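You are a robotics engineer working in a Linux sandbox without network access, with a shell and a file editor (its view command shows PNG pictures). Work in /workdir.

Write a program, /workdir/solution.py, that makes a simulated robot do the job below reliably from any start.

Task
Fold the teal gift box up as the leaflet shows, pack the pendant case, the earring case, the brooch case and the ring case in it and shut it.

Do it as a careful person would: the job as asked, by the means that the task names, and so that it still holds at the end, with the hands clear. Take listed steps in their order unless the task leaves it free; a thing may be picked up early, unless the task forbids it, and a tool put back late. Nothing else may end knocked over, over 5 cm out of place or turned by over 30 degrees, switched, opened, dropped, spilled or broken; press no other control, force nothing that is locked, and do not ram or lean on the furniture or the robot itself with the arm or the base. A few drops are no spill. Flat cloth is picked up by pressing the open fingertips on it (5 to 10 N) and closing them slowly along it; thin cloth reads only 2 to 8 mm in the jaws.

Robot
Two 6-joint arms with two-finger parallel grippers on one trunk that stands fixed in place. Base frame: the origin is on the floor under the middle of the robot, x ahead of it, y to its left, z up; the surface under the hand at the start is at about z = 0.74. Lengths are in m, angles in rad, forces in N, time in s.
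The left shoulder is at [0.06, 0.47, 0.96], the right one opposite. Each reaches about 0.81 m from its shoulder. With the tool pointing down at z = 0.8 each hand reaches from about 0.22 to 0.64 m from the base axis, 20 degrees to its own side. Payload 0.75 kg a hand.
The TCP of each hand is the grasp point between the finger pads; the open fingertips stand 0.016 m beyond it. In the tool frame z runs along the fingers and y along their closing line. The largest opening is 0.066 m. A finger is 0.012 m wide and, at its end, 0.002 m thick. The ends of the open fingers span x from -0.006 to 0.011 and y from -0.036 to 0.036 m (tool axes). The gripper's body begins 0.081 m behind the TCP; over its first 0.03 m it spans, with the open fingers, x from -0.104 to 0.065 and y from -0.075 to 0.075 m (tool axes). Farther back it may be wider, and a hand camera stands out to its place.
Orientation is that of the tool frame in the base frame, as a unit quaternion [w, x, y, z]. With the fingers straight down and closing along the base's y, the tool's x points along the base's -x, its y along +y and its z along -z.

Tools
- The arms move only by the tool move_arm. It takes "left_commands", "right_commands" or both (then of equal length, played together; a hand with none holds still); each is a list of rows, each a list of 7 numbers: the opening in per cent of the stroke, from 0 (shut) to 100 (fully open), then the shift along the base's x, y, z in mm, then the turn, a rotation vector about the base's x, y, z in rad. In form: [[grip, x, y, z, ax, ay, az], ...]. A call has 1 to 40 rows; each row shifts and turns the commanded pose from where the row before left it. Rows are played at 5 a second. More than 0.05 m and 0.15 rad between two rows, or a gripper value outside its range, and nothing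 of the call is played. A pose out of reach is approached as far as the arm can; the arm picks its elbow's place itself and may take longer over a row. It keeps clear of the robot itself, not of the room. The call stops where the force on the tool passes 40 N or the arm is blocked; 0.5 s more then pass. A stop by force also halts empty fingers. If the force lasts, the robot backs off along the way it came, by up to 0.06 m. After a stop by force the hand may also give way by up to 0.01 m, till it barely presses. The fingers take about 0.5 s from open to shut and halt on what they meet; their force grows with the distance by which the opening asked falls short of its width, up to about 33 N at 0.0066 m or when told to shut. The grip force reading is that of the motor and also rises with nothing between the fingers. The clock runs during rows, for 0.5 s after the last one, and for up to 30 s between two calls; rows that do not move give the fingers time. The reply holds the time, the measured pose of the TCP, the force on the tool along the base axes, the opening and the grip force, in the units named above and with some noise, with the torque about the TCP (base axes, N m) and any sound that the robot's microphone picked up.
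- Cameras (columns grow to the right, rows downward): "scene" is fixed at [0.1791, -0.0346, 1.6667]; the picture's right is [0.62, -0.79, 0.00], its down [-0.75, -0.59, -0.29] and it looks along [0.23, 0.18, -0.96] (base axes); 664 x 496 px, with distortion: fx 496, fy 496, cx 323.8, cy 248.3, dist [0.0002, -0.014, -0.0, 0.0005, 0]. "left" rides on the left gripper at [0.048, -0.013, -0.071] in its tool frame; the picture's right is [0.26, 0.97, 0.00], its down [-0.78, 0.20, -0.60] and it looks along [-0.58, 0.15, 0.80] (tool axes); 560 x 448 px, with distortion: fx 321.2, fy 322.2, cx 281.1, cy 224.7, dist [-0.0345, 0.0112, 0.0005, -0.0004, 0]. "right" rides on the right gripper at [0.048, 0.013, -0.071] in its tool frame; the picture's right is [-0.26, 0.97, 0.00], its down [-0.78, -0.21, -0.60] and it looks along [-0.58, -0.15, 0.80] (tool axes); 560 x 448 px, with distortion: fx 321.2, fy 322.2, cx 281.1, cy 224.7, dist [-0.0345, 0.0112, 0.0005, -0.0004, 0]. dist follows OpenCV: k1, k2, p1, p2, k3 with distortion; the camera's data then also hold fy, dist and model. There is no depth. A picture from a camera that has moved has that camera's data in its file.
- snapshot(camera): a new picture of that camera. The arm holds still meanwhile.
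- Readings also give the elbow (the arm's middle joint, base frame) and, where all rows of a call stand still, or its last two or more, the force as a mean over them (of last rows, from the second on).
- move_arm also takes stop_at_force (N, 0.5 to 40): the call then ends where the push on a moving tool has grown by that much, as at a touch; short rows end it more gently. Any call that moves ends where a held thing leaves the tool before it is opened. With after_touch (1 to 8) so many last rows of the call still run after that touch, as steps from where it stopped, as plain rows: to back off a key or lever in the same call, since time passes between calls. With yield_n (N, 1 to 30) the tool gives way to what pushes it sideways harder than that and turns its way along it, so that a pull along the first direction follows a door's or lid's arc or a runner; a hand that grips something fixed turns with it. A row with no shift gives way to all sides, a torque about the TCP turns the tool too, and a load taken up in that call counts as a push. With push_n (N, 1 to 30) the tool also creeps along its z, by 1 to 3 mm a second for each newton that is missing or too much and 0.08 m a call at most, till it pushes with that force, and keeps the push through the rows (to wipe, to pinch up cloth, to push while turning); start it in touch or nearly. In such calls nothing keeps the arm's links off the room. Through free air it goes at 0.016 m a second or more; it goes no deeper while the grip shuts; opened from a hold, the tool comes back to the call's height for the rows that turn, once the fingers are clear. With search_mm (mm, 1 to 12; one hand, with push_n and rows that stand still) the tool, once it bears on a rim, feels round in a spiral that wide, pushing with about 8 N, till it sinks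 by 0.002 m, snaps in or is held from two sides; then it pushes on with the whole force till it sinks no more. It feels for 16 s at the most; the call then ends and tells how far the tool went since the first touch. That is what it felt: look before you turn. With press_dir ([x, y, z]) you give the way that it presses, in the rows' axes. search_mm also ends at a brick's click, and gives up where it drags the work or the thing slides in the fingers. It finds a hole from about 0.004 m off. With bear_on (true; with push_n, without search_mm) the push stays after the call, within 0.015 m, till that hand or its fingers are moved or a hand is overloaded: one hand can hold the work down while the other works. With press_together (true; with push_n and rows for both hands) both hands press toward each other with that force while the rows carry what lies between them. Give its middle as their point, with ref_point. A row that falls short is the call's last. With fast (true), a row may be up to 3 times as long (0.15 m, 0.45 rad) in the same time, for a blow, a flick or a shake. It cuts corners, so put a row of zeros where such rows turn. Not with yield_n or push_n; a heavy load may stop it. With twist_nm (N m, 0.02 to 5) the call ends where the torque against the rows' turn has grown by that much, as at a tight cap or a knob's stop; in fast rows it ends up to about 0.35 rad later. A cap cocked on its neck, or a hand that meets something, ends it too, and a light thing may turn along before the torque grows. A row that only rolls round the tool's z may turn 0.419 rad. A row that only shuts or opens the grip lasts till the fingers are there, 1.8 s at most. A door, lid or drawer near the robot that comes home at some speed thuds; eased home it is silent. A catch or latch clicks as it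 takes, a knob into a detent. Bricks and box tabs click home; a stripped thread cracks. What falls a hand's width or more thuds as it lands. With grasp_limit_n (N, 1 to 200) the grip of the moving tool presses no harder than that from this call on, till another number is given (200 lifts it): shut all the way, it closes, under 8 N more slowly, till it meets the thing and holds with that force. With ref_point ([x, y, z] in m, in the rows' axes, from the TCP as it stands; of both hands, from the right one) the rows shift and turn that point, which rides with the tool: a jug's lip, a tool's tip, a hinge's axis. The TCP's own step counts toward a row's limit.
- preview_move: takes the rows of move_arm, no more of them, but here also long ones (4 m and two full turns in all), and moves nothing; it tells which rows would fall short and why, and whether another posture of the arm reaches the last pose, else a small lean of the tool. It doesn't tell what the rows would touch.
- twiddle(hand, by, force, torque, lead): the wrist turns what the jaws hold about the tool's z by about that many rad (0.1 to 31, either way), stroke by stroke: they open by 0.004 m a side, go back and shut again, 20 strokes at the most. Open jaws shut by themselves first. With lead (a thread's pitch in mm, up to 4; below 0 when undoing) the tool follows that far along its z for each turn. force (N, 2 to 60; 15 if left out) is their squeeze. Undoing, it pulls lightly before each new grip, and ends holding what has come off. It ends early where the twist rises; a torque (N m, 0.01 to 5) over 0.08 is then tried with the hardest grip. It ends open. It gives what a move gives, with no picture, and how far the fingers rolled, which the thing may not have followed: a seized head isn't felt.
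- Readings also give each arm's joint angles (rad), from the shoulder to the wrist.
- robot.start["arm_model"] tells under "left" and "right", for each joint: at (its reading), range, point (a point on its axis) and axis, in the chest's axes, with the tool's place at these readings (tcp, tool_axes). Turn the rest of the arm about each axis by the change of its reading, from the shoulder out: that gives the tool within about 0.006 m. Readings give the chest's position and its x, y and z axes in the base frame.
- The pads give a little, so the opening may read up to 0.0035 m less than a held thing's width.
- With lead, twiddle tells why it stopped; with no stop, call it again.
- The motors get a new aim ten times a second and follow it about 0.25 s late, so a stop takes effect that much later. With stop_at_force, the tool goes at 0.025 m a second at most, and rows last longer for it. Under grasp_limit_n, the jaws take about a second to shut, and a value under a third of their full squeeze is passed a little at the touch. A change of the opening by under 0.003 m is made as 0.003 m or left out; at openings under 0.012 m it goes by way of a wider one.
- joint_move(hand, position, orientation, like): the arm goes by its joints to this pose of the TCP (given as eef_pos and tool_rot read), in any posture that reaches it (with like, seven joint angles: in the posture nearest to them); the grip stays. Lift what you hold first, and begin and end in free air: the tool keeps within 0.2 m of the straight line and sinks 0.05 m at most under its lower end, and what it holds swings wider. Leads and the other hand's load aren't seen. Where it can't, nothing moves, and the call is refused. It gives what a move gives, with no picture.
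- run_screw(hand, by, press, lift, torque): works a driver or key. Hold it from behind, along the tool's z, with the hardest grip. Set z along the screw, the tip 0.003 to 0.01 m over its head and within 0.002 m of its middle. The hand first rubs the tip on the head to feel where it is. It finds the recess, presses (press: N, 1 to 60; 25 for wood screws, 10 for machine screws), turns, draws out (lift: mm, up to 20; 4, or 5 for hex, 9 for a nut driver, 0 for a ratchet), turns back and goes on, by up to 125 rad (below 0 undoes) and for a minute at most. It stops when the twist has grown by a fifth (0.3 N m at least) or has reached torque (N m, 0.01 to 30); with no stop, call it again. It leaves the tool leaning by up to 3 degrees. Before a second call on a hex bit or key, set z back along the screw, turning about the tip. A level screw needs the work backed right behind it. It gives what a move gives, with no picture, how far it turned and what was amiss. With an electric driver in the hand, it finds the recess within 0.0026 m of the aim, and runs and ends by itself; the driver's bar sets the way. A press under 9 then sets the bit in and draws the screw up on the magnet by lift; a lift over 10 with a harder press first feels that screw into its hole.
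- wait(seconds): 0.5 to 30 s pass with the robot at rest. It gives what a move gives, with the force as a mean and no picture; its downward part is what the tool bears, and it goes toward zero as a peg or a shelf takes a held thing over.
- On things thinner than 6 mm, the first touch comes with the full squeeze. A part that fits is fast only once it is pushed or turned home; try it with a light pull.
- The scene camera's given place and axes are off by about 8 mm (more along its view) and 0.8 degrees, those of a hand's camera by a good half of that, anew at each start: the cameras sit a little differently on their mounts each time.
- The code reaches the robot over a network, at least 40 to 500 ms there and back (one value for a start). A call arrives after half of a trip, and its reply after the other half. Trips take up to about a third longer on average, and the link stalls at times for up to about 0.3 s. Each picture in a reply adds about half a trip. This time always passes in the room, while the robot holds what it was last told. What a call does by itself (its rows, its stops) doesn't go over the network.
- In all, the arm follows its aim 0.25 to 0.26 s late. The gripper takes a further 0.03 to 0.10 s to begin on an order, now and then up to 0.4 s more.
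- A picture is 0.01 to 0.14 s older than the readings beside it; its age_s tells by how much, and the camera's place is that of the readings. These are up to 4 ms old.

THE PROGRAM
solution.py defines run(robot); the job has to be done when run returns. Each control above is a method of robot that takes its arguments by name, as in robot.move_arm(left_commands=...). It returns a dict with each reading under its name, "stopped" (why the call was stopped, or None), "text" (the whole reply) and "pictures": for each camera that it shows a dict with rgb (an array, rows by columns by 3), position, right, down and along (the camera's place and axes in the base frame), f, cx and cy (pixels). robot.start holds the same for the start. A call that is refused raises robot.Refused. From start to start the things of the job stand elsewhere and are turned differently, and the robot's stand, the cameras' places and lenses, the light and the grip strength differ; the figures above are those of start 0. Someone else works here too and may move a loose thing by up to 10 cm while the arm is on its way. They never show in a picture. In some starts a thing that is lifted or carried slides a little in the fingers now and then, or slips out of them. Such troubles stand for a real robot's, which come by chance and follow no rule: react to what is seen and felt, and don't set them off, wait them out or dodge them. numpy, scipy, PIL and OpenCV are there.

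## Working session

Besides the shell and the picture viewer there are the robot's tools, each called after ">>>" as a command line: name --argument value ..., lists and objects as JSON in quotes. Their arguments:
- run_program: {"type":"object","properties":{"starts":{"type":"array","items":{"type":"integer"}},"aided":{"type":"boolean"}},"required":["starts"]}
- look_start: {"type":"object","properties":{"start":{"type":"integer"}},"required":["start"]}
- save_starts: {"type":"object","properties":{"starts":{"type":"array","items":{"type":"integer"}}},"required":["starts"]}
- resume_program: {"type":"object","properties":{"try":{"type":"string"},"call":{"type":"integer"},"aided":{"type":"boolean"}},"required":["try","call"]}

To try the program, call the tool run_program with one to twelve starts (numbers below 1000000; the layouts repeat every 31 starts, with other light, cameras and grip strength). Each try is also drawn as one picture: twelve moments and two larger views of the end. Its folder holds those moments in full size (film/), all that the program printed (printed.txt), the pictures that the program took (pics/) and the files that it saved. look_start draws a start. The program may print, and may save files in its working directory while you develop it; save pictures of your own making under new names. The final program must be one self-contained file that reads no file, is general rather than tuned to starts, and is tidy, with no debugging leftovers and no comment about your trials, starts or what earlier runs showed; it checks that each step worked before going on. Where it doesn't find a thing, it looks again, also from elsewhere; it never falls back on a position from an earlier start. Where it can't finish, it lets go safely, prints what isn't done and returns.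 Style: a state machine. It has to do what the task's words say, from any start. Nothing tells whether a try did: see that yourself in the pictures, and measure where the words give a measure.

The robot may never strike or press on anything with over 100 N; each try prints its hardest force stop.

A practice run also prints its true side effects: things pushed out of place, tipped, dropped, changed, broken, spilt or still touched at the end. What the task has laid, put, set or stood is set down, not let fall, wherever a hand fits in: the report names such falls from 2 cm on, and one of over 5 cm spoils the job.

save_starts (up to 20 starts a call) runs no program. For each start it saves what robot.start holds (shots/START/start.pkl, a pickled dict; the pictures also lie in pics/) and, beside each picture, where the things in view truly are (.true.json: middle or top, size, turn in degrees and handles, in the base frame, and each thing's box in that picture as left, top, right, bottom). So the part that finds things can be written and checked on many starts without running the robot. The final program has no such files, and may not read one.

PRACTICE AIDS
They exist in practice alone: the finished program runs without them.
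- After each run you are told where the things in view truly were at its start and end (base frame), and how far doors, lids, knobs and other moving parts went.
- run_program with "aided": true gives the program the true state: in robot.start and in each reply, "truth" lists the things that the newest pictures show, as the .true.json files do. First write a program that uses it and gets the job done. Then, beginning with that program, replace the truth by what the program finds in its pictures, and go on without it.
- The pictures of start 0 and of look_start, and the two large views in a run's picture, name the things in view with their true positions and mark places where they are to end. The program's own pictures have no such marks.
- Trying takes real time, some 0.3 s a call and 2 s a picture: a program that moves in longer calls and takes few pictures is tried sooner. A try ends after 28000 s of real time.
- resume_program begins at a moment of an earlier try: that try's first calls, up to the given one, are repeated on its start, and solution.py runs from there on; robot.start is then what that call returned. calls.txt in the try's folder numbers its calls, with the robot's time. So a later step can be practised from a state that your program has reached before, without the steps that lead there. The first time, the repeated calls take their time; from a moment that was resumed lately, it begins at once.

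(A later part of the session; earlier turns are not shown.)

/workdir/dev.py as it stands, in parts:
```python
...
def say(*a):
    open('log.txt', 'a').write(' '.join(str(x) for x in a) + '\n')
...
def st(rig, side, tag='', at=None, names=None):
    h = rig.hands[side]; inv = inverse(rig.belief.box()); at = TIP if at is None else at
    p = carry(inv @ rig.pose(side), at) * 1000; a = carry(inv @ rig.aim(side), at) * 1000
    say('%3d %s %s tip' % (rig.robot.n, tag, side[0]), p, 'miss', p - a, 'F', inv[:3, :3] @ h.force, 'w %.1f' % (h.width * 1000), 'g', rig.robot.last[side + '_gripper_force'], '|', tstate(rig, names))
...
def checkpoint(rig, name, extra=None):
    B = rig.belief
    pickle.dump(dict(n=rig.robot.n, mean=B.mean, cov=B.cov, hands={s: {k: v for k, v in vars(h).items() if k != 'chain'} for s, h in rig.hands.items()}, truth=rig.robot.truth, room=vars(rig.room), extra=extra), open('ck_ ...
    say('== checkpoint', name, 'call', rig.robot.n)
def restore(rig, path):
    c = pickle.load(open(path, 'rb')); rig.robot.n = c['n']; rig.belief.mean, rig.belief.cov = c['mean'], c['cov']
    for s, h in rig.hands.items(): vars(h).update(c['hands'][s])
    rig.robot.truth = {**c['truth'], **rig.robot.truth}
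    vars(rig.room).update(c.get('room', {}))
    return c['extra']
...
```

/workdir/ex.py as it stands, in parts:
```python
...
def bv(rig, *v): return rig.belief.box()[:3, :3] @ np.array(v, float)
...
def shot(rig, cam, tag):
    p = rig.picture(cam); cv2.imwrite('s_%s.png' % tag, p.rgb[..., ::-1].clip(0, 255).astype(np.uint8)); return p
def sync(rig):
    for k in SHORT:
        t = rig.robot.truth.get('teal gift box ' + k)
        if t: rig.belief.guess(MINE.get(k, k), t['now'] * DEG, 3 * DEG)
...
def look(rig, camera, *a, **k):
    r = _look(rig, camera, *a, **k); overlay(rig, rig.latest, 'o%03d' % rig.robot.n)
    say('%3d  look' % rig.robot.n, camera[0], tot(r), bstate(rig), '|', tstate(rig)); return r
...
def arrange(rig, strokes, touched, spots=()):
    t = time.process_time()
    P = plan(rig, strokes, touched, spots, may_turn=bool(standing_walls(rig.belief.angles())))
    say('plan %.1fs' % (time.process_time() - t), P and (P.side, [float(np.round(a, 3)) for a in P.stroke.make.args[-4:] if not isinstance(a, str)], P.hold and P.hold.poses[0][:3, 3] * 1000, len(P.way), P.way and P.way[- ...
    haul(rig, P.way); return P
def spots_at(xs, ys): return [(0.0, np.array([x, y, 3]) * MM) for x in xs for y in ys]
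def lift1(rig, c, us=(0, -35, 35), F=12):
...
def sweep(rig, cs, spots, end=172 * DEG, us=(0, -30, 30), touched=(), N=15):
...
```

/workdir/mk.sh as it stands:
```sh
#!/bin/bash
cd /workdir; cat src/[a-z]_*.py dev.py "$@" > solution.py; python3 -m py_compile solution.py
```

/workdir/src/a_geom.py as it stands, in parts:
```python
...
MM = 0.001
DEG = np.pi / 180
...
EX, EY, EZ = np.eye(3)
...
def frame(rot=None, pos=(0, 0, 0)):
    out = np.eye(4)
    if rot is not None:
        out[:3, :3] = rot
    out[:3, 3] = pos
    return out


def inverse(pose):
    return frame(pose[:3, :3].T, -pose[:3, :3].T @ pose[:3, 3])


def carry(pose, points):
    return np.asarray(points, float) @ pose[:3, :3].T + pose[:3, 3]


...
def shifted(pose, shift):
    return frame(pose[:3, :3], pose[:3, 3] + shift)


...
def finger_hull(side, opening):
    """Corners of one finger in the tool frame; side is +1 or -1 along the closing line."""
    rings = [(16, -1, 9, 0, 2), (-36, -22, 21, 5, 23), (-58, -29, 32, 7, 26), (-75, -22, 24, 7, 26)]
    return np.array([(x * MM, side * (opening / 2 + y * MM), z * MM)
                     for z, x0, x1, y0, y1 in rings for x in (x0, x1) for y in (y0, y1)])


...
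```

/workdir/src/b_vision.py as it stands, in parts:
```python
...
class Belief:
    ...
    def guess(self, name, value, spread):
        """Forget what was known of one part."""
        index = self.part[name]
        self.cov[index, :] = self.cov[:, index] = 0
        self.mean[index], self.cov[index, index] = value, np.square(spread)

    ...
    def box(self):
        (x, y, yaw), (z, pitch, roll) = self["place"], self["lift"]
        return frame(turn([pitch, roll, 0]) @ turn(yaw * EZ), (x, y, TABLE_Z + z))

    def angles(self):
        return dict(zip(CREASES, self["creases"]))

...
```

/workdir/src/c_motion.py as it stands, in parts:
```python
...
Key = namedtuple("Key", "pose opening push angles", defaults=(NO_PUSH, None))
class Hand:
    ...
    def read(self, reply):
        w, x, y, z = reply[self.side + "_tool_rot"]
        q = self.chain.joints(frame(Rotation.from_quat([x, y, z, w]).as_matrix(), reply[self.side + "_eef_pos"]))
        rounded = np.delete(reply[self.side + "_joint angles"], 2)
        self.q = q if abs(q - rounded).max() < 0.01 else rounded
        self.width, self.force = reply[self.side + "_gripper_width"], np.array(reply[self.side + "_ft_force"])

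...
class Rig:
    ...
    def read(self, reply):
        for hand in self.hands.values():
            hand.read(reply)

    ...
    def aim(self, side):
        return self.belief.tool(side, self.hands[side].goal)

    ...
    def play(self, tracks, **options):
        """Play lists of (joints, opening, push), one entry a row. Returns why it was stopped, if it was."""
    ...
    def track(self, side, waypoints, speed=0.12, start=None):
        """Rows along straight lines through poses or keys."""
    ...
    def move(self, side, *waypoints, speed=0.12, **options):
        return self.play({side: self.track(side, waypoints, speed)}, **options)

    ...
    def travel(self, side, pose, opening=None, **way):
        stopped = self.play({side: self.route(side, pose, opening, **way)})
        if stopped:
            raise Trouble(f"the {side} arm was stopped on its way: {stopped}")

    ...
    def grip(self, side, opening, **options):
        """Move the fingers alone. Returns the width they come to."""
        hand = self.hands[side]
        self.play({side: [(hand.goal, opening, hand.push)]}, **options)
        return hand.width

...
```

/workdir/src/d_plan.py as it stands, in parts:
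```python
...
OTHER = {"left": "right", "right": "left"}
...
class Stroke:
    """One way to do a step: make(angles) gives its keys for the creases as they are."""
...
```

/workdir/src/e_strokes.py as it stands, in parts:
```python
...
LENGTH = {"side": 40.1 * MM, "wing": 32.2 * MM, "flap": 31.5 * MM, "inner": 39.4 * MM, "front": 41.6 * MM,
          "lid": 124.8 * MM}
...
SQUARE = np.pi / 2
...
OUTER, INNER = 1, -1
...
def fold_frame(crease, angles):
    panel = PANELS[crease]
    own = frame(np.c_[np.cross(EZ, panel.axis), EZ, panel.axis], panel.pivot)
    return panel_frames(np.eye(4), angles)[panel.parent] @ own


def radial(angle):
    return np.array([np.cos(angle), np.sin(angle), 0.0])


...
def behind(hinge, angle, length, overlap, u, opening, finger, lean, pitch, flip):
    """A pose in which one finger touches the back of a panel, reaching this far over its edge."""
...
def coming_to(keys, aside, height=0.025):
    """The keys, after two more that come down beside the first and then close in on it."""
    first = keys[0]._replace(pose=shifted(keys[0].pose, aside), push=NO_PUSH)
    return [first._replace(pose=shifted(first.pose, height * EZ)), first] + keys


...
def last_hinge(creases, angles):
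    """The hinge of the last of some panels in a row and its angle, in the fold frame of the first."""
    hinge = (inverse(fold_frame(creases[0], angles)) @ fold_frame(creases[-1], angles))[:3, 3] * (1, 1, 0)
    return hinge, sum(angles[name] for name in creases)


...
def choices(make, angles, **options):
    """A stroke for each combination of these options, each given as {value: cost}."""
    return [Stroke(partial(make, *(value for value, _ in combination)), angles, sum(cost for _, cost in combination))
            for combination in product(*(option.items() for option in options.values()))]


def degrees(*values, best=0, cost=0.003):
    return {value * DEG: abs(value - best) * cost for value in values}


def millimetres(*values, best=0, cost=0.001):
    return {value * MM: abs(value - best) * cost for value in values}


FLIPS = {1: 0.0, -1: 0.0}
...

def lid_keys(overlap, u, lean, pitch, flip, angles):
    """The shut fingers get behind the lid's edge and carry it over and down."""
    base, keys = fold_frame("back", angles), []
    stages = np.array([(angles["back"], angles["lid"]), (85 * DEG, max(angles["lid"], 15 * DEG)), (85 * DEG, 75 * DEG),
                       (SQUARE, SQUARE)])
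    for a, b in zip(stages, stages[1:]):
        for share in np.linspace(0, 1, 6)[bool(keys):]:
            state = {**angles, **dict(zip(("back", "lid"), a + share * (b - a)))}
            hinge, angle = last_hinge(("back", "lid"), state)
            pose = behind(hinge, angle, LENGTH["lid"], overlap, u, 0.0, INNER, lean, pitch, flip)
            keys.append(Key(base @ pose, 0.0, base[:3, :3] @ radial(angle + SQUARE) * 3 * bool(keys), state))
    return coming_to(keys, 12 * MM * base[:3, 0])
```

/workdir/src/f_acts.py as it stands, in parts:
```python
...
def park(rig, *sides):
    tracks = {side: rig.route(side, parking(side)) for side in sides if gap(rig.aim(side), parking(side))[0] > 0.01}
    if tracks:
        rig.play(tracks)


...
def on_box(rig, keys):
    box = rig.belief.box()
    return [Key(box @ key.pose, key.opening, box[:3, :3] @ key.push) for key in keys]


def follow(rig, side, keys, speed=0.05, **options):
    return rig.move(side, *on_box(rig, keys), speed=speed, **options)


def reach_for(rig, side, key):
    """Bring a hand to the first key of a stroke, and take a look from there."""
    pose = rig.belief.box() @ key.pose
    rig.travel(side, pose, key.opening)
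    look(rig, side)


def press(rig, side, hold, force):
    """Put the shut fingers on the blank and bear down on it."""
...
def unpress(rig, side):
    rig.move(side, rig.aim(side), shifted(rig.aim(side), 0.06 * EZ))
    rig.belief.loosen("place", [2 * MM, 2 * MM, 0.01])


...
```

```bash
cd /workdir && python3 - <<'EOF'
s=open('src/e_strokes.py').read()
a=s.index("def lid_keys")
s=s[:a]+'''def lid_keys(stages, u, lean, pitch, flip, angles):
    """The shut fingers get behind the lid and carry it through these (back wall, lid) angles."""
    base, keys = fold_frame("back", angles), []
    for back, lid in stages:
        state = {**angles, "back": back, "lid": lid}
        pose = behind(*last_hinge(("back", "lid"), state), LENGTH["lid"], 0.045, u, 0.0, INNER, lean, pitch, flip)
        keys.append(Key(base @ pose, 0.0, base[:3, :3] @ radial(back + lid + SQUARE) * 3, state))
    return keys
'''
open('src/e_strokes.py','w').write(s)
EOF
cat > e17.py <<'EOF'
LN = ('bk', 'lid', 'Lw', 'Rw', 'flap', 'LB', 'RB', 'fr', 'top')
def holds_on(spots, stages):
    return [Stroke(partial(pressing, spot, lean * DEG, -SQUARE, spin * DEG), stages[0], cost) for (cost, spot), lean, spin in product(spots, (40,), (0, 180))]
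def test(rig):
    restore(rig, '/workdir/runs/042_start14/ck_back.pkl'); B = rig.belief; A = B.angles()
    if os.getcwd() == '/tmp/dry': B.guess('back', 36 * DEG, 0.01); A = B.angles()
    up = np.r_[np.linspace((A['back'], A['lid']), (90 * DEG, 10 * DEG), 6), np.linspace((90 * DEG, 20 * DEG), (90 * DEG, 50 * DEG), 4)]
    S = choices(partial(lid_keys, np.r_[up, [(SQUARE, SQUARE)]]), A, u=millimetres(0, -30, 30), lean=degrees(20, 30, best=25), pitch=degrees(0, -15, 15, -30, 30, cost=0.006), flip=FLIPS)
    P = arrange(rig, S, ['lid', 'flap'], [(0.0, np.array([x, -63, 44]) * MM) for x in (0, -30, 30)]); s = P.side; o = OTHER[s]; say(P.hold.make.args)
    def lk(*st): return lid_keys(np.array(st) * DEG, *P.stroke.make.args[1:], B.angles())
    H = P.hold.poses[0]
    rear = carry(H, np.r_[finger_hull(1, 0)[:4], finger_hull(-1, 0)[:4]]); rear = rear[rear[:, 1].argmax()]
    def tk(y, z): return Key(shifted(H, (0, y * MM - rear[1], z * MM - rear[2])), 0.0)
    press(rig, o, P.hold, 22); st(rig, o, 'hold', names=LN)
    K = coming_to(lk(*up / DEG), 12 * MM * EY); rig.travel(s, B.box() @ K[0].pose, 0.0, height=0.17)
    follow(rig, s, K[1:], 0.05); st(rig, s, 'to 50', names=LN)
    rig.move(o, rig.aim(o)); follow(rig, o, [tk(-62, 58), tk(-82, 60)]); st(rig, s, 'left', names=LN)
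    follow(rig, s, lk((90, 60), (90, 70)), 0.04); st(rig, s, 'to 70', names=LN); checkpoint(rig, 'k70'); shot(rig, o, 'k70')
    for y in (-64, -58, -52):
        follow(rig, o, [tk(y, 60)], 0.03); st(rig, o, 'tuck', at=carry(inverse(H), rear), names=LN)
    for l, y, z in ((74, -52, 54), (77, -53, 52.5), (80, -55, 52.5)):
        rig.play({s: rig.track(s, on_box(rig, lk((90, l))), 0.03), o: rig.track(o, on_box(rig, [tk(y, z)]), 0.03)}); st(rig, s, 'to %d' % l, names=LN); st(rig, o, 'tuck', at=carry(inverse(H), rear), names=LN)
    shot(rig, o, 'flap')
    follow(rig, o, [tk(-70, 58), tk(-110, 85)]); st(rig, s, 'left', names=LN)
    follow(rig, s, lk((90, 85)), 0.03); st(rig, s, '85', names=LN)
    follow(rig, s, lk((90, 90)), 0.03); st(rig, s, '90', names=LN)
    follow(rig, s, [lk((90, 90))[0]._replace(push=-15 * EZ)]); st(rig, s, 'press', names=LN); checkpoint(rig, 'shut'); shot(rig, o, 'shut')
    rig.move(s, rig.aim(s), shifted(rig.aim(s), 0.005 * EZ), speed=0.02); st(rig, s, 'up', names=LN)
    rig.move(s, shifted(rig.aim(s), 0.03 * EZ)); st(rig, s, 'up', names=LN)
EOF
./mk.sh ex.py e17.py && python3 dry.py 14 100000 | grep -E "plan|Error|Trouble|rows|\(" | cut -c1-250
```

```text
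plan 2.2s ('left', [0.0, 0.524, 0.0, 1.0], array([ 30. , -72.5,  56.9]), 3, array([417. ,  13.6,  -5.5]))
(array([ 0. , -0.1,  0. ]), 0.6981317007977318, -1.5707963267948966, 0.0)
rows 181
```

>>> resume_program --try "042_start14" --call 395 --aided true

```text
start 14: the program ran to its end; ended at 971 s after 31 calls; force stops 0; side effects: set box lid is still touched; picture: runs/044_start14/film.png
truly, at the start (base frame, m): teal gift box middle [0.374, 0.113, 0.741], turned -55.0 degrees; pendant case middle [0.412, -0.235, 0.752], turned 6.0 degrees; teal gift box inside top [0.376, 0.114, 0.743], turned -55.0 degrees; earring case middle [0.494, -0.232, 0.752], turned -4.0 degrees; brooch case middle [0.409, -0.155, 0.752], turned -1.0 degrees; ring case middle [0.491, -0.152, 0.752], turned 10.0 degrees; order tray middle [0.451, -0.193, 0.744], turned 2.0 degrees; polishing cloth middle [0.458, -0.447, 0.756], its own corners [[0.374, -0.413, 0.741], [0.354, -0.495, 0.742], [0.524, -0.445, 0.741], [0.495, -0.322, 0.741]], 32% lying open; teal gift box front wall middle [0.303, 0.063, 0.741], turned to -0.0 degrees (shut 90.0, open 0.0); teal gift box wall top middle [0.284, 0.05, 0.741], turned to -0.0 degrees (shut 90.0, open 0.0); teal gift box inner wall middle [0.265, 0.037, 0.741], turned to 0.0 degrees (shut 90.0, open 0.0); teal gift box left front ear middle [0.241, 0.15, 0.741], turned to -0.0 degrees (shut 90.0, open 0.0); teal gift box left side middle [0.313, 0.2, 0.741], turned to 0.0 degrees (shut 90.0, open 0.0); teal gift box right front ear middle [0.363, -0.025, 0.741], turned to -0.0 degrees (shut 90.0, open 0.0); teal gift box right side middle [0.435, 0.026, 0.741], turned to 0.0 degrees (shut 90.0, open 0.0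); teal gift box back wall middle [0.445, 0.163, 0.741], turned to -0.0 degrees (shut 90.0, open 0.0)
truly, at the end (base frame, m): teal gift box middle [0.431, 0.049, 0.741], turned -4.0 degrees; pendant case middle [0.422, -0.269, 0.752], turned 12.0 degrees; teal gift box inside top [0.431, 0.051, 0.743], turned -4.0 degrees; earring case middle [0.503, -0.258, 0.752], turned 2.0 degrees; brooch case middle [0.411, -0.19, 0.752], turned 5.0 degrees; ring case middle [0.492, -0.179, 0.752], turned 16.0 degrees; teal gift box lid middle [0.432, 0.065, 0.808], turned to 71.1 degrees (shut 90.0, open 0.0); teal gift box lid flap middle [0.428, 0.002, 0.821], turned to 85.3 degrees (shut 90.0, open 0.0); teal gift box wall top middle [0.426, -0.014, 0.782], turned to 80.6 degrees (shut 90.0, open 0.0); teal gift box front wall middle [0.426, -0.018, 0.762], turned to 89.3 degrees (shut 90.0, open 0.0); teal gift box inner wall middle [0.427, -0.011, 0.763], turned to 98.2 degrees (shut 90.0, open 0.0); teal gift box left lid wing middle [0.35, 0.062, 0.796], turned to 90.4 degrees (shut 90.0, open 0.0); teal gift box right front ear middle [0.488, -0.019, 0.762], turned to 89.5 degrees (shut 90.0, open 0.0); teal gift box back wall middle [0.436, 0.118, 0.762], turned to 83.2 degrees (shut 90.0, open 0.0); teal gift box right back ear middle [0.5, 0.108, 0.762], turned to 88.9 degrees (shut 90.0, open 0.0); teal gift box left back ear middle [0.372, 0.117, 0.762], turned to 88.9 degrees (shut 90.0, open 0.0)
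truly, parts that move: teal gift box front wall turns from 90 (shut) to 0 (open) degrees: -0 at the start, -0 to 90.6 on the way, 89.3 at the end; teal gift box wall top turns from 90 (shut) to 0 (open) degrees: -0 at the start, -0 to 80.7 on the way, 80.6 at the end; teal gift box inner wall turns from 90 (shut) to 0 (open) degrees: 0 at the start, 0 to 98.2 on the way, 98.2 at the end; teal gift box left front ear turns from 90 (shut) to 0 (open) degrees: -0 at the start, -0 to -0 on the way, -0 at the end; teal gift box left side turns from 90 (shut) to 0 (open) degrees: 0 at the start, 0 to 88.5 on the way, 88.5 at the end; teal gift box right front ear turns from 90 (shut) to 0 (open) degrees: -0 at the start, -0 to 89.5 on the way, 89.5 at the end; teal gift box right side turns from 90 (shut) to 0 (open) degrees: 0 at the start, 0 to 89.4 on the way, 89.4 at the end; teal gift box back wall turns from 90 (shut) to 0 (open) degrees: -0 at the start, -0 to 90.7 on the way, 83.2 at the end
```

```bash
cd /workdir && ./L 200 | grep -v checkpoint
```

```text
/workdir/runs/044_start14/
plan 1.9s ('left', [0.0, 0.524, 0.0, 1.0], array([ 30. , -72.5,  56.9]), 3, array([432. ,  58.6,  -5.5]))
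397  look l 46/49 386 44 y-35.4 | box 386 47 741 y-35 t0 Ls 88 Rs 88 LF 90? RF 90? LB 83 RB 83 fr 89 top 81 in 98? bk 35 Lw 90 Rw 90? flap 85?
403  look l 51/54 431 61 y-5.6 | box 431 64 741 y-5 t0 Ls 88 Rs 88 LF 90? RF 90? LB 82 RB 82 fr 89 top 81 in 98? bk 34 Lw 90 Rw 90? flap 85?
(array([ 0. , -0.1,  0. ]), 0.6981317007977318, -1.5707963267948966, 0.0)
406 hold r tip [ 32.4 -59.3  47.6] miss [ 2.4 -0.1  0.4] F [-0.7 -1.3 22.4] w 0.0 g 25.1 | box 431 64 742 y-5 t0 LB 82 RB 82 fr 89 top 81 bk 34 lid 0? Lw 90? Rw 90? flap 85?
408 to 50 l tip [-2.5  5.2 91.7] miss [-2.5 -1.5 -2.7] F [-6.1  5.3  2. ] w 0.0 g 24.8 | box 431 64 743 y-5 t1 LB 90 RB 90 fr 91 top 81 bk 91 lid 51 Lw 90 Rw 90 flap 85
410 left l tip [-1.8  4.3 91.6] miss [-1.8 -2.4 -2.8] F [-3.1  3.6  1.8] w 0.0 g 24.6 | box 431 61 741 y-5 t0 LB 90 RB 90 fr 89 top 81 bk 91 lid 50 Lw 90 Rw 90 flap 85
411 to 70 l tip [-1.8 -9.9 67.9] miss [-1.8 -2.1 -2.5] F [-4.9  3.1  4.2] w 0.0 g 25.1 | box 432 61 741 y-5 t0 LB 90? RB 90 fr 89 top 81 bk 91 lid 71 Lw 90 Rw 90 flap 85
413 tuck r tip [ 32.6 -66.7  57.1] miss [ 2.6 -2.7 -2.9] F [-4.2 -7.1  1.5] w 0.0 g 25.3 | box 432 60 741 y-5 t0 LB 90? RB 90? fr 89 top 81 bk 91 lid 71 Lw 90 Rw 90 flap 86
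414 tuck r tip [ 33.5 -61.4  56.7] miss [ 3.5 -3.4 -3.3] F [-4.6 -6.9  2.5] w 0.0 g 25.6 | box 432 60 741 y-5 t0 LB 90? RB 90? fr 89 top 81 bk 91 lid 71 Lw 90 Rw 90 flap 98
415 tuck r tip [ 34.5 -55.9  55.7] miss [ 4.5 -3.9 -4.3] F [-5.8 -7.   1.1] w 0.0 g 25.3 | box 432 60 741 y-5 t0 LB 90? RB 90? fr 89 top 81 bk 91 lid 71 Lw 90 Rw 90 flap 111
416 to 74 l tip [ -0.1 -10.7  62.8] miss [-0.1 -1.  -2.3] F [-3.6  3.5  2.7] w 0.0 g 24.7 | box 433 62 741 y-4 t0 LB 90? RB 90? fr 89 top 81 bk 90 lid 75 Lw 90 Rw 90 flap 111
416 tuck r tip [ 35.  -55.1  51.9] miss [ 5.  -3.1 -2.1] F [-3.1 -5.2  2.2] w 0.0 g 25.5 | box 433 62 741 y-4 t0 LB 90? RB 90? fr 89 top 81 bk 90 lid 75 Lw 90 Rw 90 flap 111
417 to 77 l tip [  0.3 -11.1  60.9] miss [ 0.3 -0.3 -0.2] F [-2.9  2.7  3.5] w 0.0 g 25.3 | box 433 62 741 y-4 t0 LB 90? RB 90? fr 90 top 81 bk 90 lid 76 Lw 90 Rw 90 flap 113
417 tuck r tip [ 35.  -54.2  51.4] miss [ 5.  -1.2 -1.1] F [3.3 0.3 7.1] w 0.0 g 25.8 | box 433 62 741 y-4 t0 LB 90? RB 90? fr 90 top 81 bk 90 lid 76 Lw 90 Rw 90 flap 113
418 to 80 l tip [  0.4 -10.9  55.4] miss [ 0.4  0.8 -1.7] F [-4.6  4.   4. ] w 0.0 g 24.7 | box 433 62 741 y-4 t0 LB 90? RB 90? fr 89 top 81 bk 89 lid 82 Lw 90 Rw 90 flap 111
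418 tuck r tip [ 34.6 -55.9  51.3] miss [ 4.6 -0.9 -1.2] F [ 4.8  2.7 -2. ] w 0.0 g 25.3 | box 433 62 741 y-4 t0 LB 90? RB 90? fr 89 top 81 bk 89 lid 82 Lw 90 Rw 90 flap 111
420 left l tip [  0.2 -12.5  53.8] miss [ 0.2 -0.8 -3.3] F [-4.8  4.5  1.4] w 0.0 g 24.5 | box 433 62 741 y-4 t0 LB 90? RB 90? fr 89 top 81 bk 90 lid 83 Lw 90 Rw 90 flap 95
421 85 l tip [ -0.1 -12.9  49. ] miss [-0.1 -0.1 -1.1] F [-4.4  4.   3.7] w 0.0 g 25.3 | box 433 61 741 y-4 t0 LB 90? RB 90? fr 89 top 81 bk 90 lid 86 Lw 90 Rw 90 flap 93
422 90 l tip [  0.5 -14.6  43.7] miss [ 0.5 -1.4  0.5] F [-3.   3.3  4. ] w 0.0 g 25.1 | box 433 60 741 y-4 t0 LB 90? RB 90? fr 89 top 81 bk 90 lid 90 Lw 90 Rw 90 flap 90
423 press l tip [ -0.  -14.6  39.5] miss [-0.  -1.4 -3.7] F [-2.2  2.5  9.3] w 0.0 g 24.5 | box 433 61 741 y-4 t0 LB 90? RB 90? fr 89 top 81 bk 91 lid 92 Lw 90 Rw 90 flap 88
425 up l tip [  0.5 -16.2  49.5] miss [ 0.5 -3.   1.3] F [ 0.1 -0.2 -3.6] w 0.0 g 25.4 | box 433 58 741 y-4 t0 LB 90? RB 90? fr 89 top 81 bk 86 lid 90 Lw 90 Rw 90 flap 89
426 up l tip [ -1.6 -16.7  78. ] miss [-1.6 -3.5 -0.2] F [-0.7  0.6 -2.4] w 0.0 g 24.8 | box 431 49 741 y-4 t0 LB 90? RB 89 fr 89 top 81 bk 83 lid 71 Lw 90 Rw 90 flap 85
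```

```bash
cd /workdir && cat > e18.py <<'EOF'
LN = ('bk', 'lid', 'Lw', 'Rw', 'flap')
def test(rig):
    restore(rig, '/workdir/runs/044_start14/ck_shut.pkl'); s = 'left'; low = rig.aim(s)
    for n in (1, 3, 6):
        for _ in range(n): rig.read(rig.robot.wait(seconds=30))
        rig.move(s, rig.aim(s), shifted(low, 0.005 * EZ), speed=0.02); st(rig, s, 'up', names=LN); say(rig.robot.last['clock'])
        rig.move(s, shifted(low, 0.012 * EZ), speed=0.02); st(rig, s, 'up', names=LN)
        rig.move(s, low, Key(low, 0.0, -15 * EZ), speed=0.02); st(rig, s, 'press', names=LN)
    rig.move(s, rig.aim(s), shifted(low, 0.03 * EZ), speed=0.02); st(rig, s, 'up', names=LN)
    rig.move(s, shifted(low, bv(rig, 0, 0.03, 0.05)), shifted(low, bv(rig, 0, 0.1, 0.06)), speed=0.02); st(rig, s, 'up', names=LN)
EOF
./mk.sh ex.py e18.py && python3 dry.py 14 100000 | grep -E "plan|Error|Trouble|rows|\(" | cut -c1-250
```

```text
rows 92
```

>>> resume_program --try "044_start14" --call 424 --aided true

```text
start 14: the program ran to its end; ended at 1300 s after 21 calls; force stops 0; side effects: none; picture: runs/045_start14/film.png
truly, at the start (base frame, m): teal gift box middle [0.374, 0.113, 0.741], turned -55.0 degrees; pendant case middle [0.412, -0.235, 0.752], turned 6.0 degrees; teal gift box inside top [0.376, 0.114, 0.743], turned -55.0 degrees; earring case middle [0.494, -0.232, 0.752], turned -4.0 degrees; brooch case middle [0.409, -0.155, 0.752], turned -1.0 degrees; ring case middle [0.491, -0.152, 0.752], turned 10.0 degrees; order tray middle [0.451, -0.193, 0.744], turned 2.0 degrees; polishing cloth middle [0.458, -0.447, 0.756], its own corners [[0.374, -0.413, 0.741], [0.354, -0.495, 0.742], [0.524, -0.445, 0.741], [0.495, -0.322, 0.741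]], 32% lying open; teal gift box front wall middle [0.303, 0.063, 0.741], turned to -0.0 degrees (shut 90.0, open 0.0); teal gift box wall top middle [0.284, 0.05, 0.741], turned to -0.0 degrees (shut 90.0, open 0.0); teal gift box inner wall middle [0.265, 0.037, 0.741], turned to 0.0 degrees (shut 90.0, open 0.0); teal gift box left front ear middle [0.241, 0.15, 0.741], turned to -0.0 degrees (shut 90.0, open 0.0); teal gift box left side middle [0.313, 0.2, 0.741], turned to 0.0 degrees (shut 90.0, open 0.0); teal gift box right front ear middle [0.363, -0.025, 0.741], turned to -0.0 degrees (shut 90.0, open 0.0); teal gift box right side middle [0.435, 0.026, 0.741], turned to 0.0 degrees (shut 90.0, open 0.0); teal gift box back wall middle [0.445, 0.163, 0.741], turned to -0.0 degrees (shut 90.0, open 0.0)
truly, at the end (base frame, m): teal gift box middle [0.429, 0.058, 0.741], turned -4.0 degrees; pendant case middle [0.422, -0.269, 0.752], turned 12.0 degrees; teal gift box inside top [0.43, 0.059, 0.743], turned -4.0 degrees; earring case middle [0.503, -0.258, 0.752], turned 2.0 degrees; brooch case middle [0.411, -0.19, 0.752], turned 5.0 degrees; ring case middle [0.492, -0.179, 0.752], turned 16.0 degrees; teal gift box lid middle [0.434, 0.125, 0.831], turned to 58.7 degrees (shut 90.0, open 0.0); teal gift box lid flap middle [0.432, 0.088, 0.883], turned to 85.1 degrees (shut 90.0, open 0.0); teal gift box wall top middle [0.425, -0.006, 0.782], turned to 80.0 degrees (shut 90.0, open 0.0); teal gift box right lid wing middle [0.515, 0.105, 0.828], turned to 89.1 degrees (shut 90.0, open 0.0); teal gift box front wall middle [0.425, -0.009, 0.762], turned to 89.3 degrees (shut 90.0, open 0.0); teal gift box back wall middle [0.435, 0.136, 0.758],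 turned to 53.0 degrees (shut 90.0, open 0.0); teal gift box left lid wing middle [0.351, 0.117, 0.828], turned to 89.6 degrees (shut 90.0, open 0.0); teal gift box inner wall middle [0.425, -0.002, 0.763], turned to 98.8 degrees (shut 90.0, open 0.0); teal gift box right back ear middle [0.498, 0.118, 0.761], turned to 86.5 degrees (shut 90.0, open 0.0); teal gift box left back ear middle [0.37, 0.127, 0.761], turned to 86.5 degrees (shut 90.0, open 0.0)
truly, parts that move: teal gift box front wall turns from 90 (shut) to 0 (open) degrees: -0 at the start, -0 to 90.6 on the way, 89.3 at the end; teal gift box wall top turns from 90 (shut) to 0 (open) degrees: -0 at the start, -0 to 80.7 on the way, 80 at the end; teal gift box inner wall turns from 90 (shut) to 0 (open) degrees: 0 at the start, 0 to 98.8 on the way, 98.8 at the end; teal gift box left front ear turns from 90 (shut) to 0 (open) degrees: -0 at the start, -0 to -0 on the way, -0 at the end; teal gift box left side turns from 90 (shut) to 0 (open) degrees: 0 at the start, 0 to 89.4 on the way, 89.4 at the end; teal gift box right front ear turns from 90 (shut) to 0 (open) degrees: -0 at the start, -0 to 89.5 on the way, 89.5 at the end; teal gift box right side turns from 90 (shut) to 0 (open) degrees: 0 at the start, 0 to 89.7 on the way, 89.7 at the end; teal gift box back wall turns from 90 (shut) to 0 (open) degrees: -0 at the start, -0 to 90.7 on the way, 53 at the end
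```

```bash
cd /workdir && ./L 200 | grep -v checkpoint
```

```text
/workdir/runs/045_start14/
425 up l tip [  1.1 -17.5  50.8] miss [ 1.1 -4.3  2.6] F [ 5.6 -3.3 -3. ] w 0.0 g 24.9 | box 433 56 741 y-4 t0 bk 86 lid 88 Lw 90 Rw 90 flap 89
1000.5
426 up l tip [  1.5 -18.1  58. ] miss [ 1.5 -4.9  2.8] F [ 3.  -2.1 -2.8] w 0.0 g 25.2 | box 434 55 741 y-4 t0 bk 86 lid 84 Lw 90 Rw 90 flap 90
427 press l tip [ -1.5 -15.8  39. ] miss [-1.5 -2.6 -4.2] F [ 5.9 -4.4  9.7] w 0.0 g 25.0 | box 431 60 741 y-4 t0 bk 87 lid 96 Lw 90 Rw 89 flap 85
431 up l tip [ -0.2 -17.4  49.8] miss [-0.2 -4.2  1.6] F [ 2.9 -2.4 -1.8] w 0.0 g 25.6 | box 431 59 741 y-4 t0 bk 86 lid 89 Lw 90 Rw 89 flap 89
1097.7
432 up l tip [ -1.8 -16.5  55.1] miss [-1.8 -3.3 -0.1] F [-0.7 -0.2 -3.3] w 0.0 g 25.1 | box 431 59 741 y-4 t0 bk 86 lid 86 Lw 90 Rw 89 flap 90
433 press l tip [ -2.4 -16.4  39.1] miss [-2.4 -3.2 -4.2] F [ 0.5 -1.8 13.1] w 0.0 g 24.3 | box 429 62 741 y-4 t0 bk 87 lid 96 Lw 90 Rw 89 flap 85
440 up l tip [ -0.7 -17.2  52.2] miss [-0.7 -4.   4. ] F [ 3.8 -2.5 -2.8] w 0.0 g 25.0 | box 430 62 741 y-4 t0 bk 86 lid 88 Lw 90 Rw 89 flap 89
1287.0
441 up l tip [ -1.8 -16.4  56.2] miss [-1.8 -3.2  1. ] F [-0.2  0.4 -3. ] w 0.0 g 25.2 | box 430 62 741 y-4 t0 bk 86 lid 88 Lw 90 Rw 89 flap 89
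442 press l tip [ -2.2 -16.1  38.7] miss [-2.2 -2.9 -4.5] F [ 3.2 -1.4 12.6] w 0.0 g 24.9 | box 430 63 741 y-4 t0 bk 87 lid 96 Lw 90 Rw 89 flap 85
443 up l tip [ -1.6 -17.7  74.7] miss [-1.6 -4.5  1.5] F [ 1.1  0.  -2.8] w 0.0 g 25.1 | box 429 57 741 y-4 t0 bk 84 lid 75 Lw 90 Rw 89 flap 85
444 up l tip [ -0.9  83.3 103.4] miss [-0.9 -3.5  0.2] F [ 6.2 -2.  -1.1] w 0.0 g 24.1 | box 429 58 741 y-4 t0 bk 53 lid 59 Lw 90 Rw 89 flap 85
```

```bash
cd /workdir && cat >> ex.py <<'EOF'
LN = ('bk', 'lid', 'Lw', 'Rw', 'flap', 'LB', 'RB', 'fr', 'top')
TOP = lambda xs: [(0.0, np.array([x, -63, 44]) * MM) for x in xs]
DRY = lambda: os.getcwd() == '/tmp/dry'
def raise_back(rig):
    B = rig.belief; A = B.angles()
    S = choices(back_keys, A, wing={'left wing': 0, 'right wing': 0}, along=millimetres(155, 170, best=170), lean=degrees(0, 15), share={0.3: 0.05, 0.5: 0}, flip=FLIPS)
    P = arrange(rig, S, ['left wing', 'right wing'], TOP((0, -60, 60)))
    s = P.side; N = 22; press(rig, OTHER[s], P.hold, N)
    reach_for(rig, s, P.stroke.keys[0]); K = P.stroke.make(B.angles())
    follow(rig, s, K[:2]); rig.grip(s, 0.0, grasp_limit_n=8); st(rig, s, 'pinch', names=LN)
    follow(rig, s, [k._replace(opening=0.0) for k in K[2:]], 0.06); st(rig, s, 'up', names=LN)
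    follow(rig, s, [k._replace(opening=0.0) for k in K[::-1] if k.angles['back'] > 35 * DEG], 0.08); rig.grip(s, 0.026, grasp_limit_n=200); st(rig, s, 'back', names=LN)
    rig.move(s, rig.aim(s) @ frame(None, (0, 0, -0.04))); B.guess('back', 36 * DEG, 0.1); sync(rig); look(rig, s)
    unpress(rig, OTHER[s]); park(rig, 'left', 'right'); look(rig, 'scene'); sync(rig)
def close(rig):
    global holds_on
    B = rig.belief; A = B.angles(); keep = holds_on
    holds_on = lambda spots, stages: [Stroke(partial(pressing, spot, 40 * DEG, h * DEG, spin * DEG), stages[0], cost) for (cost, spot), h, spin in product(spots, (-90,), (0, 180))]
    up = np.r_[np.linspace((A['back'], A['lid']), (90 * DEG, 10 * DEG), 6), np.linspace((90 * DEG, 20 * DEG), (90 * DEG, 48 * DEG), 4)]
    S = choices(partial(lid_keys, np.r_[up, [(SQUARE, SQUARE)]]), A, u=millimetres(0, -30, 30), lean=degrees(20, 30, best=25), pitch=degrees(0, -15, 15, -30, 30, cost=0.006), flip=FLIPS)
    P = arrange(rig, S, ['lid', 'flap'], TOP((0, -30, 30))); s = P.side; o = OTHER[s]; holds_on = keep
    def lk(*st): return lid_keys(np.array(st) * DEG, *P.stroke.make.args[1:], B.angles())
    H = P.hold.poses[0]
    rear = carry(H, np.r_[finger_hull(1, 0)[:4], finger_hull(-1, 0)[:4]]); rear = rear[rear[:, 1].argmax()]
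    def tk(y, z, f=0): return Key(shifted(H, (0, y * MM - rear[1], z * MM - rear[2])), 0.0, f * EY)
    press(rig, o, P.hold, 22); st(rig, o, 'hold', names=LN)
    K = coming_to(lk(*up / DEG), 12 * MM * EY); rig.travel(s, B.box() @ K[0].pose, 0.0, height=0.17)
    follow(rig, s, K[1:], 0.05); st(rig, s, 'to 48', names=LN)
    rig.move(o, rig.aim(o)); follow(rig, o, [tk(-62, 58), tk(-92, 74)]); st(rig, s, 'left', names=LN)
    follow(rig, s, lk((90, 60), (90, 69)), 0.04); st(rig, s, 'to 70', names=LN); checkpoint(rig, 'k70')
    for y, z, f in ((-74, 73, 0), (-64, 69, 3), (-53, 65, 6)):
        follow(rig, o, [tk(y, z, f)], 0.03); st(rig, o, 'tuck', at=carry(inverse(H), rear), names=LN)
    for l, y, z in ((73, -53, 57), (77, -54, 52.5), (81, -56, 52.5)):
        rig.play({s: rig.track(s, on_box(rig, [k._replace(push=2 * k.push) for k in lk((90, l))]), 0.03), o: rig.track(o, on_box(rig, [tk(y, z, 6)]), 0.03)}); st(rig, s, 'to %d' % l, names=LN); st(rig, o, 'tuck', at=carry(inverse(H), rear), names=LN)
    follow(rig, o, [tk(-70, 58), tk(-110, 85)]); st(rig, s, 'left', names=LN)
    low = lk((90, 90))[0]
    follow(rig, s, [low._replace(push=-8 * EZ)], 0.03); st(rig, s, '90', names=LN)
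    follow(rig, s, [low._replace(push=-15 * EZ)]); st(rig, s, 'press', names=LN); checkpoint(rig, 'shut')
    rig.move(s, rig.aim(s), shifted(rig.aim(s), 0.01 * EZ), speed=0.02); st(rig, s, 'up', names=LN)
    rig.move(s, shifted(rig.aim(s), 0.03 * EZ)); st(rig, s, 'up', names=LN)
    rig.read(rig.robot.wait(seconds=20)); shot(rig, o, 'end'); st(rig, s, 'later', names=LN)
EOF
cat > e19.py <<'EOF'
def test(rig):
    restore(rig, '/workdir/runs/038_start14/ck_right_wing.pkl')
    lift1(rig, 'flap', us=(0, -15, 15)); sync(rig)
    sweep(rig, ('flap',), spots_at((0, -30, 30), (120, 140)), end=105 * DEG, us=(0, -15, 15), N=12); checkpoint(rig, 'flap')
    raise_back(rig); checkpoint(rig, 'back')
    close(rig)
EOF
./mk.sh ex.py e19.py && python3 dry.py 14 100000 | grep -E "plan|Error|Trouble|rows|\(" | cut -c1-250
```

```text
plan 0.1s ('left', [0.015, 0.0, 1.0], None, 0, [])
plan 12.8s ('left', [0.0, 0.559, 0.0, 1.0], array([-30.9, 116.4,  18.7]), 5, array([343.5, -45.8,  -6.6]))
plan 4.7s ('left', [0.17, 0.0, 0.5, -1.0], array([ 64.5, -63. ,  59.4]), 3, array([313.5,  -0.8, -36.6]))
plan 7.7s ('left', [0.0, 0.524, 0.0, 1.0], array([  0. , -72.5,  56.9]), 4, array([373.5,  14.2,   3.4]))
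rows 555
```

>>> resume_program --try "038_start14" --call 337 --aided true

```text
start 14: the program ran to its end; ended at 985 s after 83 calls; force stops 0; side effects: none; picture: runs/046_start14/film.png
truly, at the start (base frame, m): teal gift box middle [0.374, 0.113, 0.741], turned -55.0 degrees; pendant case middle [0.412, -0.235, 0.752], turned 6.0 degrees; teal gift box inside top [0.376, 0.114, 0.743], turned -55.0 degrees; earring case middle [0.494, -0.232, 0.752], turned -4.0 degrees; brooch case middle [0.409, -0.155, 0.752], turned -1.0 degrees; ring case middle [0.491, -0.152, 0.752], turned 10.0 degrees; order tray middle [0.451, -0.193, 0.744], turned 2.0 degrees; polishing cloth middle [0.458, -0.447, 0.756], its own corners [[0.374, -0.413, 0.741], [0.354, -0.495, 0.742], [0.524, -0.445, 0.741], [0.495, -0.322, 0.741]], 32% lying open; teal gift box front wall middle [0.303, 0.063, 0.741], turned to -0.0 degrees (shut 90.0, open 0.0); teal gift box wall top middle [0.284, 0.05, 0.741], turned to -0.0 degrees (shut 90.0, open 0.0); teal gift box inner wall middle [0.265, 0.037, 0.741], turned to 0.0 degrees (shut 90.0, open 0.0); teal gift box left front ear middle [0.241, 0.15, 0.741], turned to -0.0 degrees (shut 90.0, open 0.0); teal gift box left side middle [0.313, 0.2, 0.741], turned to 0.0 degrees (shut 90.0, open 0.0); teal gift box right front ear middle [0.363, -0.025, 0.741], turned to -0.0 degrees (shut 90.0, open 0.0); teal gift box right side middle [0.435, 0.026, 0.741], turned to 0.0 degrees (shut 90.0, open 0.0); teal gift box back wall middle [0.445, 0.163, 0.741], turned to -0.0 degrees (shut 90.0, open 0.0)
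truly, at the end (base frame, m): teal gift box middle [0.39, 0.037, 0.741], turned 3.0 degrees; pendant case middle [0.42, -0.26, 0.752], turned 10.0 degrees; teal gift box inside top [0.39, 0.039, 0.743], turned 3.0 degrees; earring case middle [0.501, -0.251, 0.752], turned 0.0 degrees; brooch case middle [0.412, -0.18, 0.752], turned 3.0 degrees; ring case middle [0.493, -0.172, 0.752], turned 14.0 degrees; teal gift box wall top middle [0.394, -0.026, 0.782], turned to 80.6 degrees (shut 90.0, open 0.0); teal gift box front wall middle [0.394, -0.03, 0.762], turned to 89.3 degrees (shut 90.0, open 0.0); teal gift box inner wall middle [0.394, -0.023, 0.763], turned to 98.2 degrees (shut 90.0, open 0.0); teal gift box left front ear middle [0.332, -0.03, 0.762], turned to 89.5 degrees (shut 90.0, open 0.0); teal gift box right side middle [0.477, 0.042, 0.762], turned to 88.4 degrees (shut 90.0, open 0.0); teal gift box left side middle [0.303, 0.032, 0.762], turned to 88.4 degrees (shut 90.0, open 0.0); teal gift box right back ear middle [0.451, 0.107, 0.762], turned to 81.4 degrees (shut 90.0, open 0.0); teal gift box left back ear middle [0.322, 0.1, 0.762], turned to 81.1 degrees (shut 90.0, open 0.0); teal gift box back wall middle [0.386, 0.122, 0.75], turned to 24.6 degrees (shut 90.0, open 0.0); order tray middle [0.456, -0.217, 0.744], turned 6.0 degrees
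truly, parts that move: teal gift box front wall turns from 90 (shut) to 0 (open) degrees: -0 at the start, -0 to 89.6 on the way, 89.3 at the end; teal gift box wall top turns from 90 (shut) to 0 (open) degrees: -0 at the start, -0 to 82 on the way, 80.6 at the end; teal gift box inner wall turns from 90 (shut) to 0 (open) degrees: 0 at the start, 0 to 98.6 on the way, 98.2 at the end; teal gift box left front ear turns from 90 (shut) to 0 (open) degrees: -0 at the start, -0 to 89.5 on the way, 89.5 at the end; teal gift box left side turns from 90 (shut) to 0 (open) degrees: 0 at the start, 0 to 88.5 on the way, 88.4 at the end; teal gift box right front ear turns from 90 (shut) to 0 (open) degrees: -0 at the start, -0 to 89.9 on the way, 89.5 at the end; teal gift box right side turns from 90 (shut) to 0 (open) degrees: 0 at the start, 0 to 88.5 on the way, 88.4 at the end; teal gift box back wall turns from 90 (shut) to 0 (open) degrees: -0 at the start, -0.6 to 86.6 on the way, 24.6 at the end
```

```bash
cd /workdir && ./L 200 | grep -v " look " | sed 's/LB .*top 8[0-9]?*//' | tail -36
```

```text
343 up l tip [ 14.  232.5  13.5] miss [-1.   1.9 -0.4] F [ 1.4  9.8 21.5] w 44.2 g 9.1 | box 418 -11 742 y44 t0 Ls 88 Rs 88 LF 90? RF 90?  in 98? Lw 90 Rw 90 flap 50
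plan 14.1s ('left', [0.0, 0.559, 0.0, 1.0], array([-30.9, 116.4,  18.7]), 5, array([344.9, -46.4,  -5.9]))
356 hold r tip [-24.9 116.1   3.6] miss [-0.2 -3.  -0.1] F [-2.5 -7.3 14.4] w 0.0 g 24.8 | box 342 -47 742 y-6 t0 Ls 88 Rs 88 LF 90? RF 90?  in 98 Lw 90 Rw 90 flap 21
362 down l tip [ -0.3 247.8  11.1] miss [-0.3 -0.9  0.3] F [-2.5 -0.9 16.9] w 28.6 g 0.1 | box 341 -47 742 y-6 t0 Ls 88 Rs 88 LF 90? RF 90?  in 98 Lw 90 Rw 90
363 to 52 l tip [  0.7 225.8  29.6] miss [ 0.7 -5.6  4.6] F [-0.9  1.  -4.3] w 30.2 g 0.1 | box 341 -47 742 y-6 t0 Ls 88 Rs 88 LF 90? RF 90?  in 98 Lw 90 Rw 90 flap 9
364 to 74 l tip [ -0.1 219.7  33.9] miss [-0.1 -5.5  3.2] F [-0.8  1.4 -4.2] w 30.2 g 0.0 | box 341 -47 742 y-6 t0 Ls 88 Rs 88 LF 90? RF 90?  in 98 Lw 90 Rw 90 flap 9
365 to 105 l tip [ -1.2 209.1  27.9] miss [-1.2 -3.8 -4.1] F [-4.   2.   1.9] w 30.2 g 0.0 | box 341 -47 742 y-6 t0 Ls 88 Rs 88 LF 90? RF 90?  in 98 Lw 90 Rw 90 flap 9
366 back l tip [  1.2 237.3  16.5] miss [ 1.2  2.1 -4.3] F [ 1.3 -0.5  2.1] w 30.2 g 0.0 | box 341 -47 742 y-6 t0 Ls 88 Rs 88 LF 90? RF 90?  in 98 Lw 90 Rw 90 flap 9
== checkpoint flap call 369
plan 6.2s ('left', [0.17, 0.0, 0.3, -1.0], array([ 64., -63.,  60.]), 2, array([342.2, -19.1, -26.7]))
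383 pinch l tip [-83.1 165.7   9.9] miss [-1.2 -4.3 -5.3] F [ 4.1 -1.4  4.5] w 2.2 g 17.7 | box 342 -17 742 y-25 t0  bk -1 lid -0 Lw 97 Rw 90? flap 9
384 up l tip [-81.8  52.6 100.4] miss [ 0.1  2.6 -4.1] F [-9.4  9.7  0.6] w 4.2 g 9.0 | box 343 -16 744 y-25 t2  bk 87 lid -1 Lw 99 Rw 90? flap 9
386 back l tip [-79.3 133.2  80.2] miss [ 2.6 -2.8  0.9] F [ 3.7 -2.  -1.6] w 26.3 g 0.0 | box 345 -15 744 y-27 t2  bk 36 lid 0 Lw 90 Rw 90? flap 9
== checkpoint back call 391
plan 6.5s ('left', [0.0, 0.524, 0.0, 1.0], array([  0. , -72.5,  56.9]), 3, array([389.4,  31.8,   2.7]))
402 hold r tip [  0.4 -60.2  46.8] miss [ 0.4 -1.  -0.4] F [ 1.5 -0.2 19.9] w 0.0 g 24.6 | box 390 37 742 y3 t0  bk 32 lid -0? Lw 90? Rw 90? flap 9
404 to 48 l tip [-3.   6.4 90.8] miss [-3.  -2.2 -5.7] F [-3.7  4.1  1.3] w 0.0 g 25.1 | box 390 37 742 y3 t0  bk 24 lid -2 Lw 90? Rw 90? flap 9?
406 left l tip [-2.1  4.4 90.5] miss [-2.1 -4.1 -6. ] F [-2.4  3.8  1.6] w 0.0 g 25.3 | box 390 37 741 y3 t0  bk 25 lid -2 Lw 90? Rw 90? flap 9?
407 to 70 l tip [ -2.6 -10.7  63.6] miss [-2.6 -3.4 -8.1] F [-3.   4.2  0.8] w 0.0 g 25.2 | box 390 37 741 y3 t0  bk 25 lid -2 Lw 90? Rw 90? flap 9?
== checkpoint k70 call 407
408 tuck r tip [ -0.9 -76.7  72.2] miss [-0.9 -2.7 -0.8] F [-4.1 -4.1  1.5] w 0.0 g 24.4 | box 390 37 741 y3 t0  bk 25 lid -2 Lw 90? Rw 90? flap 9?
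409 tuck r tip [ -1.8 -63.4  68.9] miss [-1.8  0.6 -0.1] F [-4.8 -5.1  2.3] w 0.0 g 24.5 | box 390 37 741 y3 t0  bk 25 lid -2 Lw 90? Rw 90? flap 9?
410 tuck r tip [ -3.9 -49.6  67.5] miss [-3.9  3.4  2.5] F [-4.  -3.5  2.1] w 0.0 g 25.2 | box 390 37 741 y3 t0  bk 25 lid -2 Lw 90? Rw 90? flap 9?
411 to 73 l tip [ -3.  -13.8  59.7] miss [-3.  -4.5 -6.8] F [-0.8  0.7  2.2] w 0.0 g 24.7 | box 390 37 741 y3 t0  bk 25 lid -2 Lw 90? Rw 90? flap 9?
411 tuck r tip [ -3.7 -49.3  59.3] miss [-3.8  3.7  2.3] F [-2.4 -3.7  2.7] w 0.0 g 24.9 | box 390 37 741 y3 t0  bk 25 lid -2 Lw 90? Rw 90? flap 9?
412 to 77 l tip [ -3.1 -13.8  52.1] miss [-3.1 -3.  -9. ] F [-1.4  2.4  1.3] w 0.0 g 25.1 | box 390 37 741 y3 t0  bk 25 lid -2 Lw 90? Rw 90? flap 9?
412 tuck r tip [ -3.3 -48.6  57.4] miss [-3.3  5.4  4.9] F [0.9 0.7 2. ] w 0.0 g 24.9 | box 390 37 741 y3 t0  bk 25 lid -2 Lw 90? Rw 90? flap 9?
413 to 81 l tip [ -3.1 -13.4  46.3] miss [-3.1 -1.4 -9.4] F [-3.6  3.4  2.2] w 0.0 g 25.1 | box 390 37 741 y3 t0  bk 25 lid -2 Lw 90? Rw 90? flap 9?
413 tuck r tip [ -7.2 -51.   53.6] miss [-7.2  5.   1.1] F [ 4.4  4.9 -2.3] w 0.0 g 25.1 | box 390 37 741 y3 t0  bk 25 lid -2 Lw 90? Rw 90? flap 9?
414 left l tip [ -3.2 -13.7  46.2] miss [-3.2 -1.7 -9.5] F [-2.9  3.7  0.9] w 0.0 g 25.2 | box 390 37 741 y3 t0  bk 25 lid -2? Lw 90? Rw 90? flap 9?
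415 90 l tip [ -4.7 -11.2  30.3] miss [ -4.7   2.  -12.9] F [-2.3  3.4  2.3] w 0.0 g 25.3 | box 390 37 741 y3 t0  bk 25 lid -2 Lw 90? Rw 90? flap 9?
416 press l tip [ -6.2 -11.2  24.8] miss [ -6.2   2.  -18.4] F [-1.7  1.   0.7] w 0.0 g 25.5 | box 390 37 741 y3 t0  bk 25 lid -2 Lw 90? Rw 90? flap 9?
== checkpoint shut call 416
417 up l tip [ -2.1 -17.7  54.7] miss [-2.1 -4.5  1.5] F [ 1.8 -1.  -3.6] w 0.0 g 25.3 | box 390 37 741 y3 t0  bk 25 lid -2? Lw 90? Rw 90? flap 9?
418 up l tip [ -2.6 -16.4  82.6] miss [-2.6 -3.2 -0.6] F [-1.1  0.4 -3.5] w 0.0 g 25.3 | box 390 37 741 y3 t0  bk 25 lid -2? Lw 90? Rw 90? flap 9?
420 later l tip [ -0.5 -18.7  90.3] miss [-0.5 -5.5  7.1] F [ 2.  -0.9 -2.1] w 0.0 g 24.9 | box 390 37 741 y3 t0  bk 25 lid -2? Lw 90? Rw 90? flap 9?
```

```bash
cd /workdir && python3 - <<'EOF'
s=open('src/e_strokes.py').read()
s=s.replace('''    return [first._replace(pose=shifted(first.pose, height * EZ)), first] + keys''','''    return [first._replace(pose=shifted(first.pose, -height * first.pose[:3, 2])), first] + keys''')
open('src/e_strokes.py','w').write(s)
s=open('ex.py').read()
s=s.replace("K = coming_to(lk(*up / DEG), 12 * MM * EY)","K = coming_to(lk(*up / DEG), 22 * MM * EY)")
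open('ex.py','w').write(s)
EOF
./mk.sh ex.py e19.py && python3 dry.py 14 100000 | grep -E "plan|Error|Trouble|rows|\(" | cut -c1-250
```

```text
plan 0.1s ('left', [0.015, 0.0, 1.0], None, 0, [])
plan 14.1s ('left', [0.0, 0.559, 0.0, 1.0], array([-30.9, 116.4,  18.7]), 5, array([343.5, -45.8,  -6.6]))
plan 5.1s ('left', [0.17, 0.0, 0.5, -1.0], array([ 64.5, -63. ,  59.4]), 3, array([313.5,  -0.8, -36.6]))
plan 8.9s ('left', [0.0, 0.524, 0.0, 1.0], array([  0. , -72.5,  56.9]), 4, array([373.5,  14.2,   3.4]))
rows 554
```

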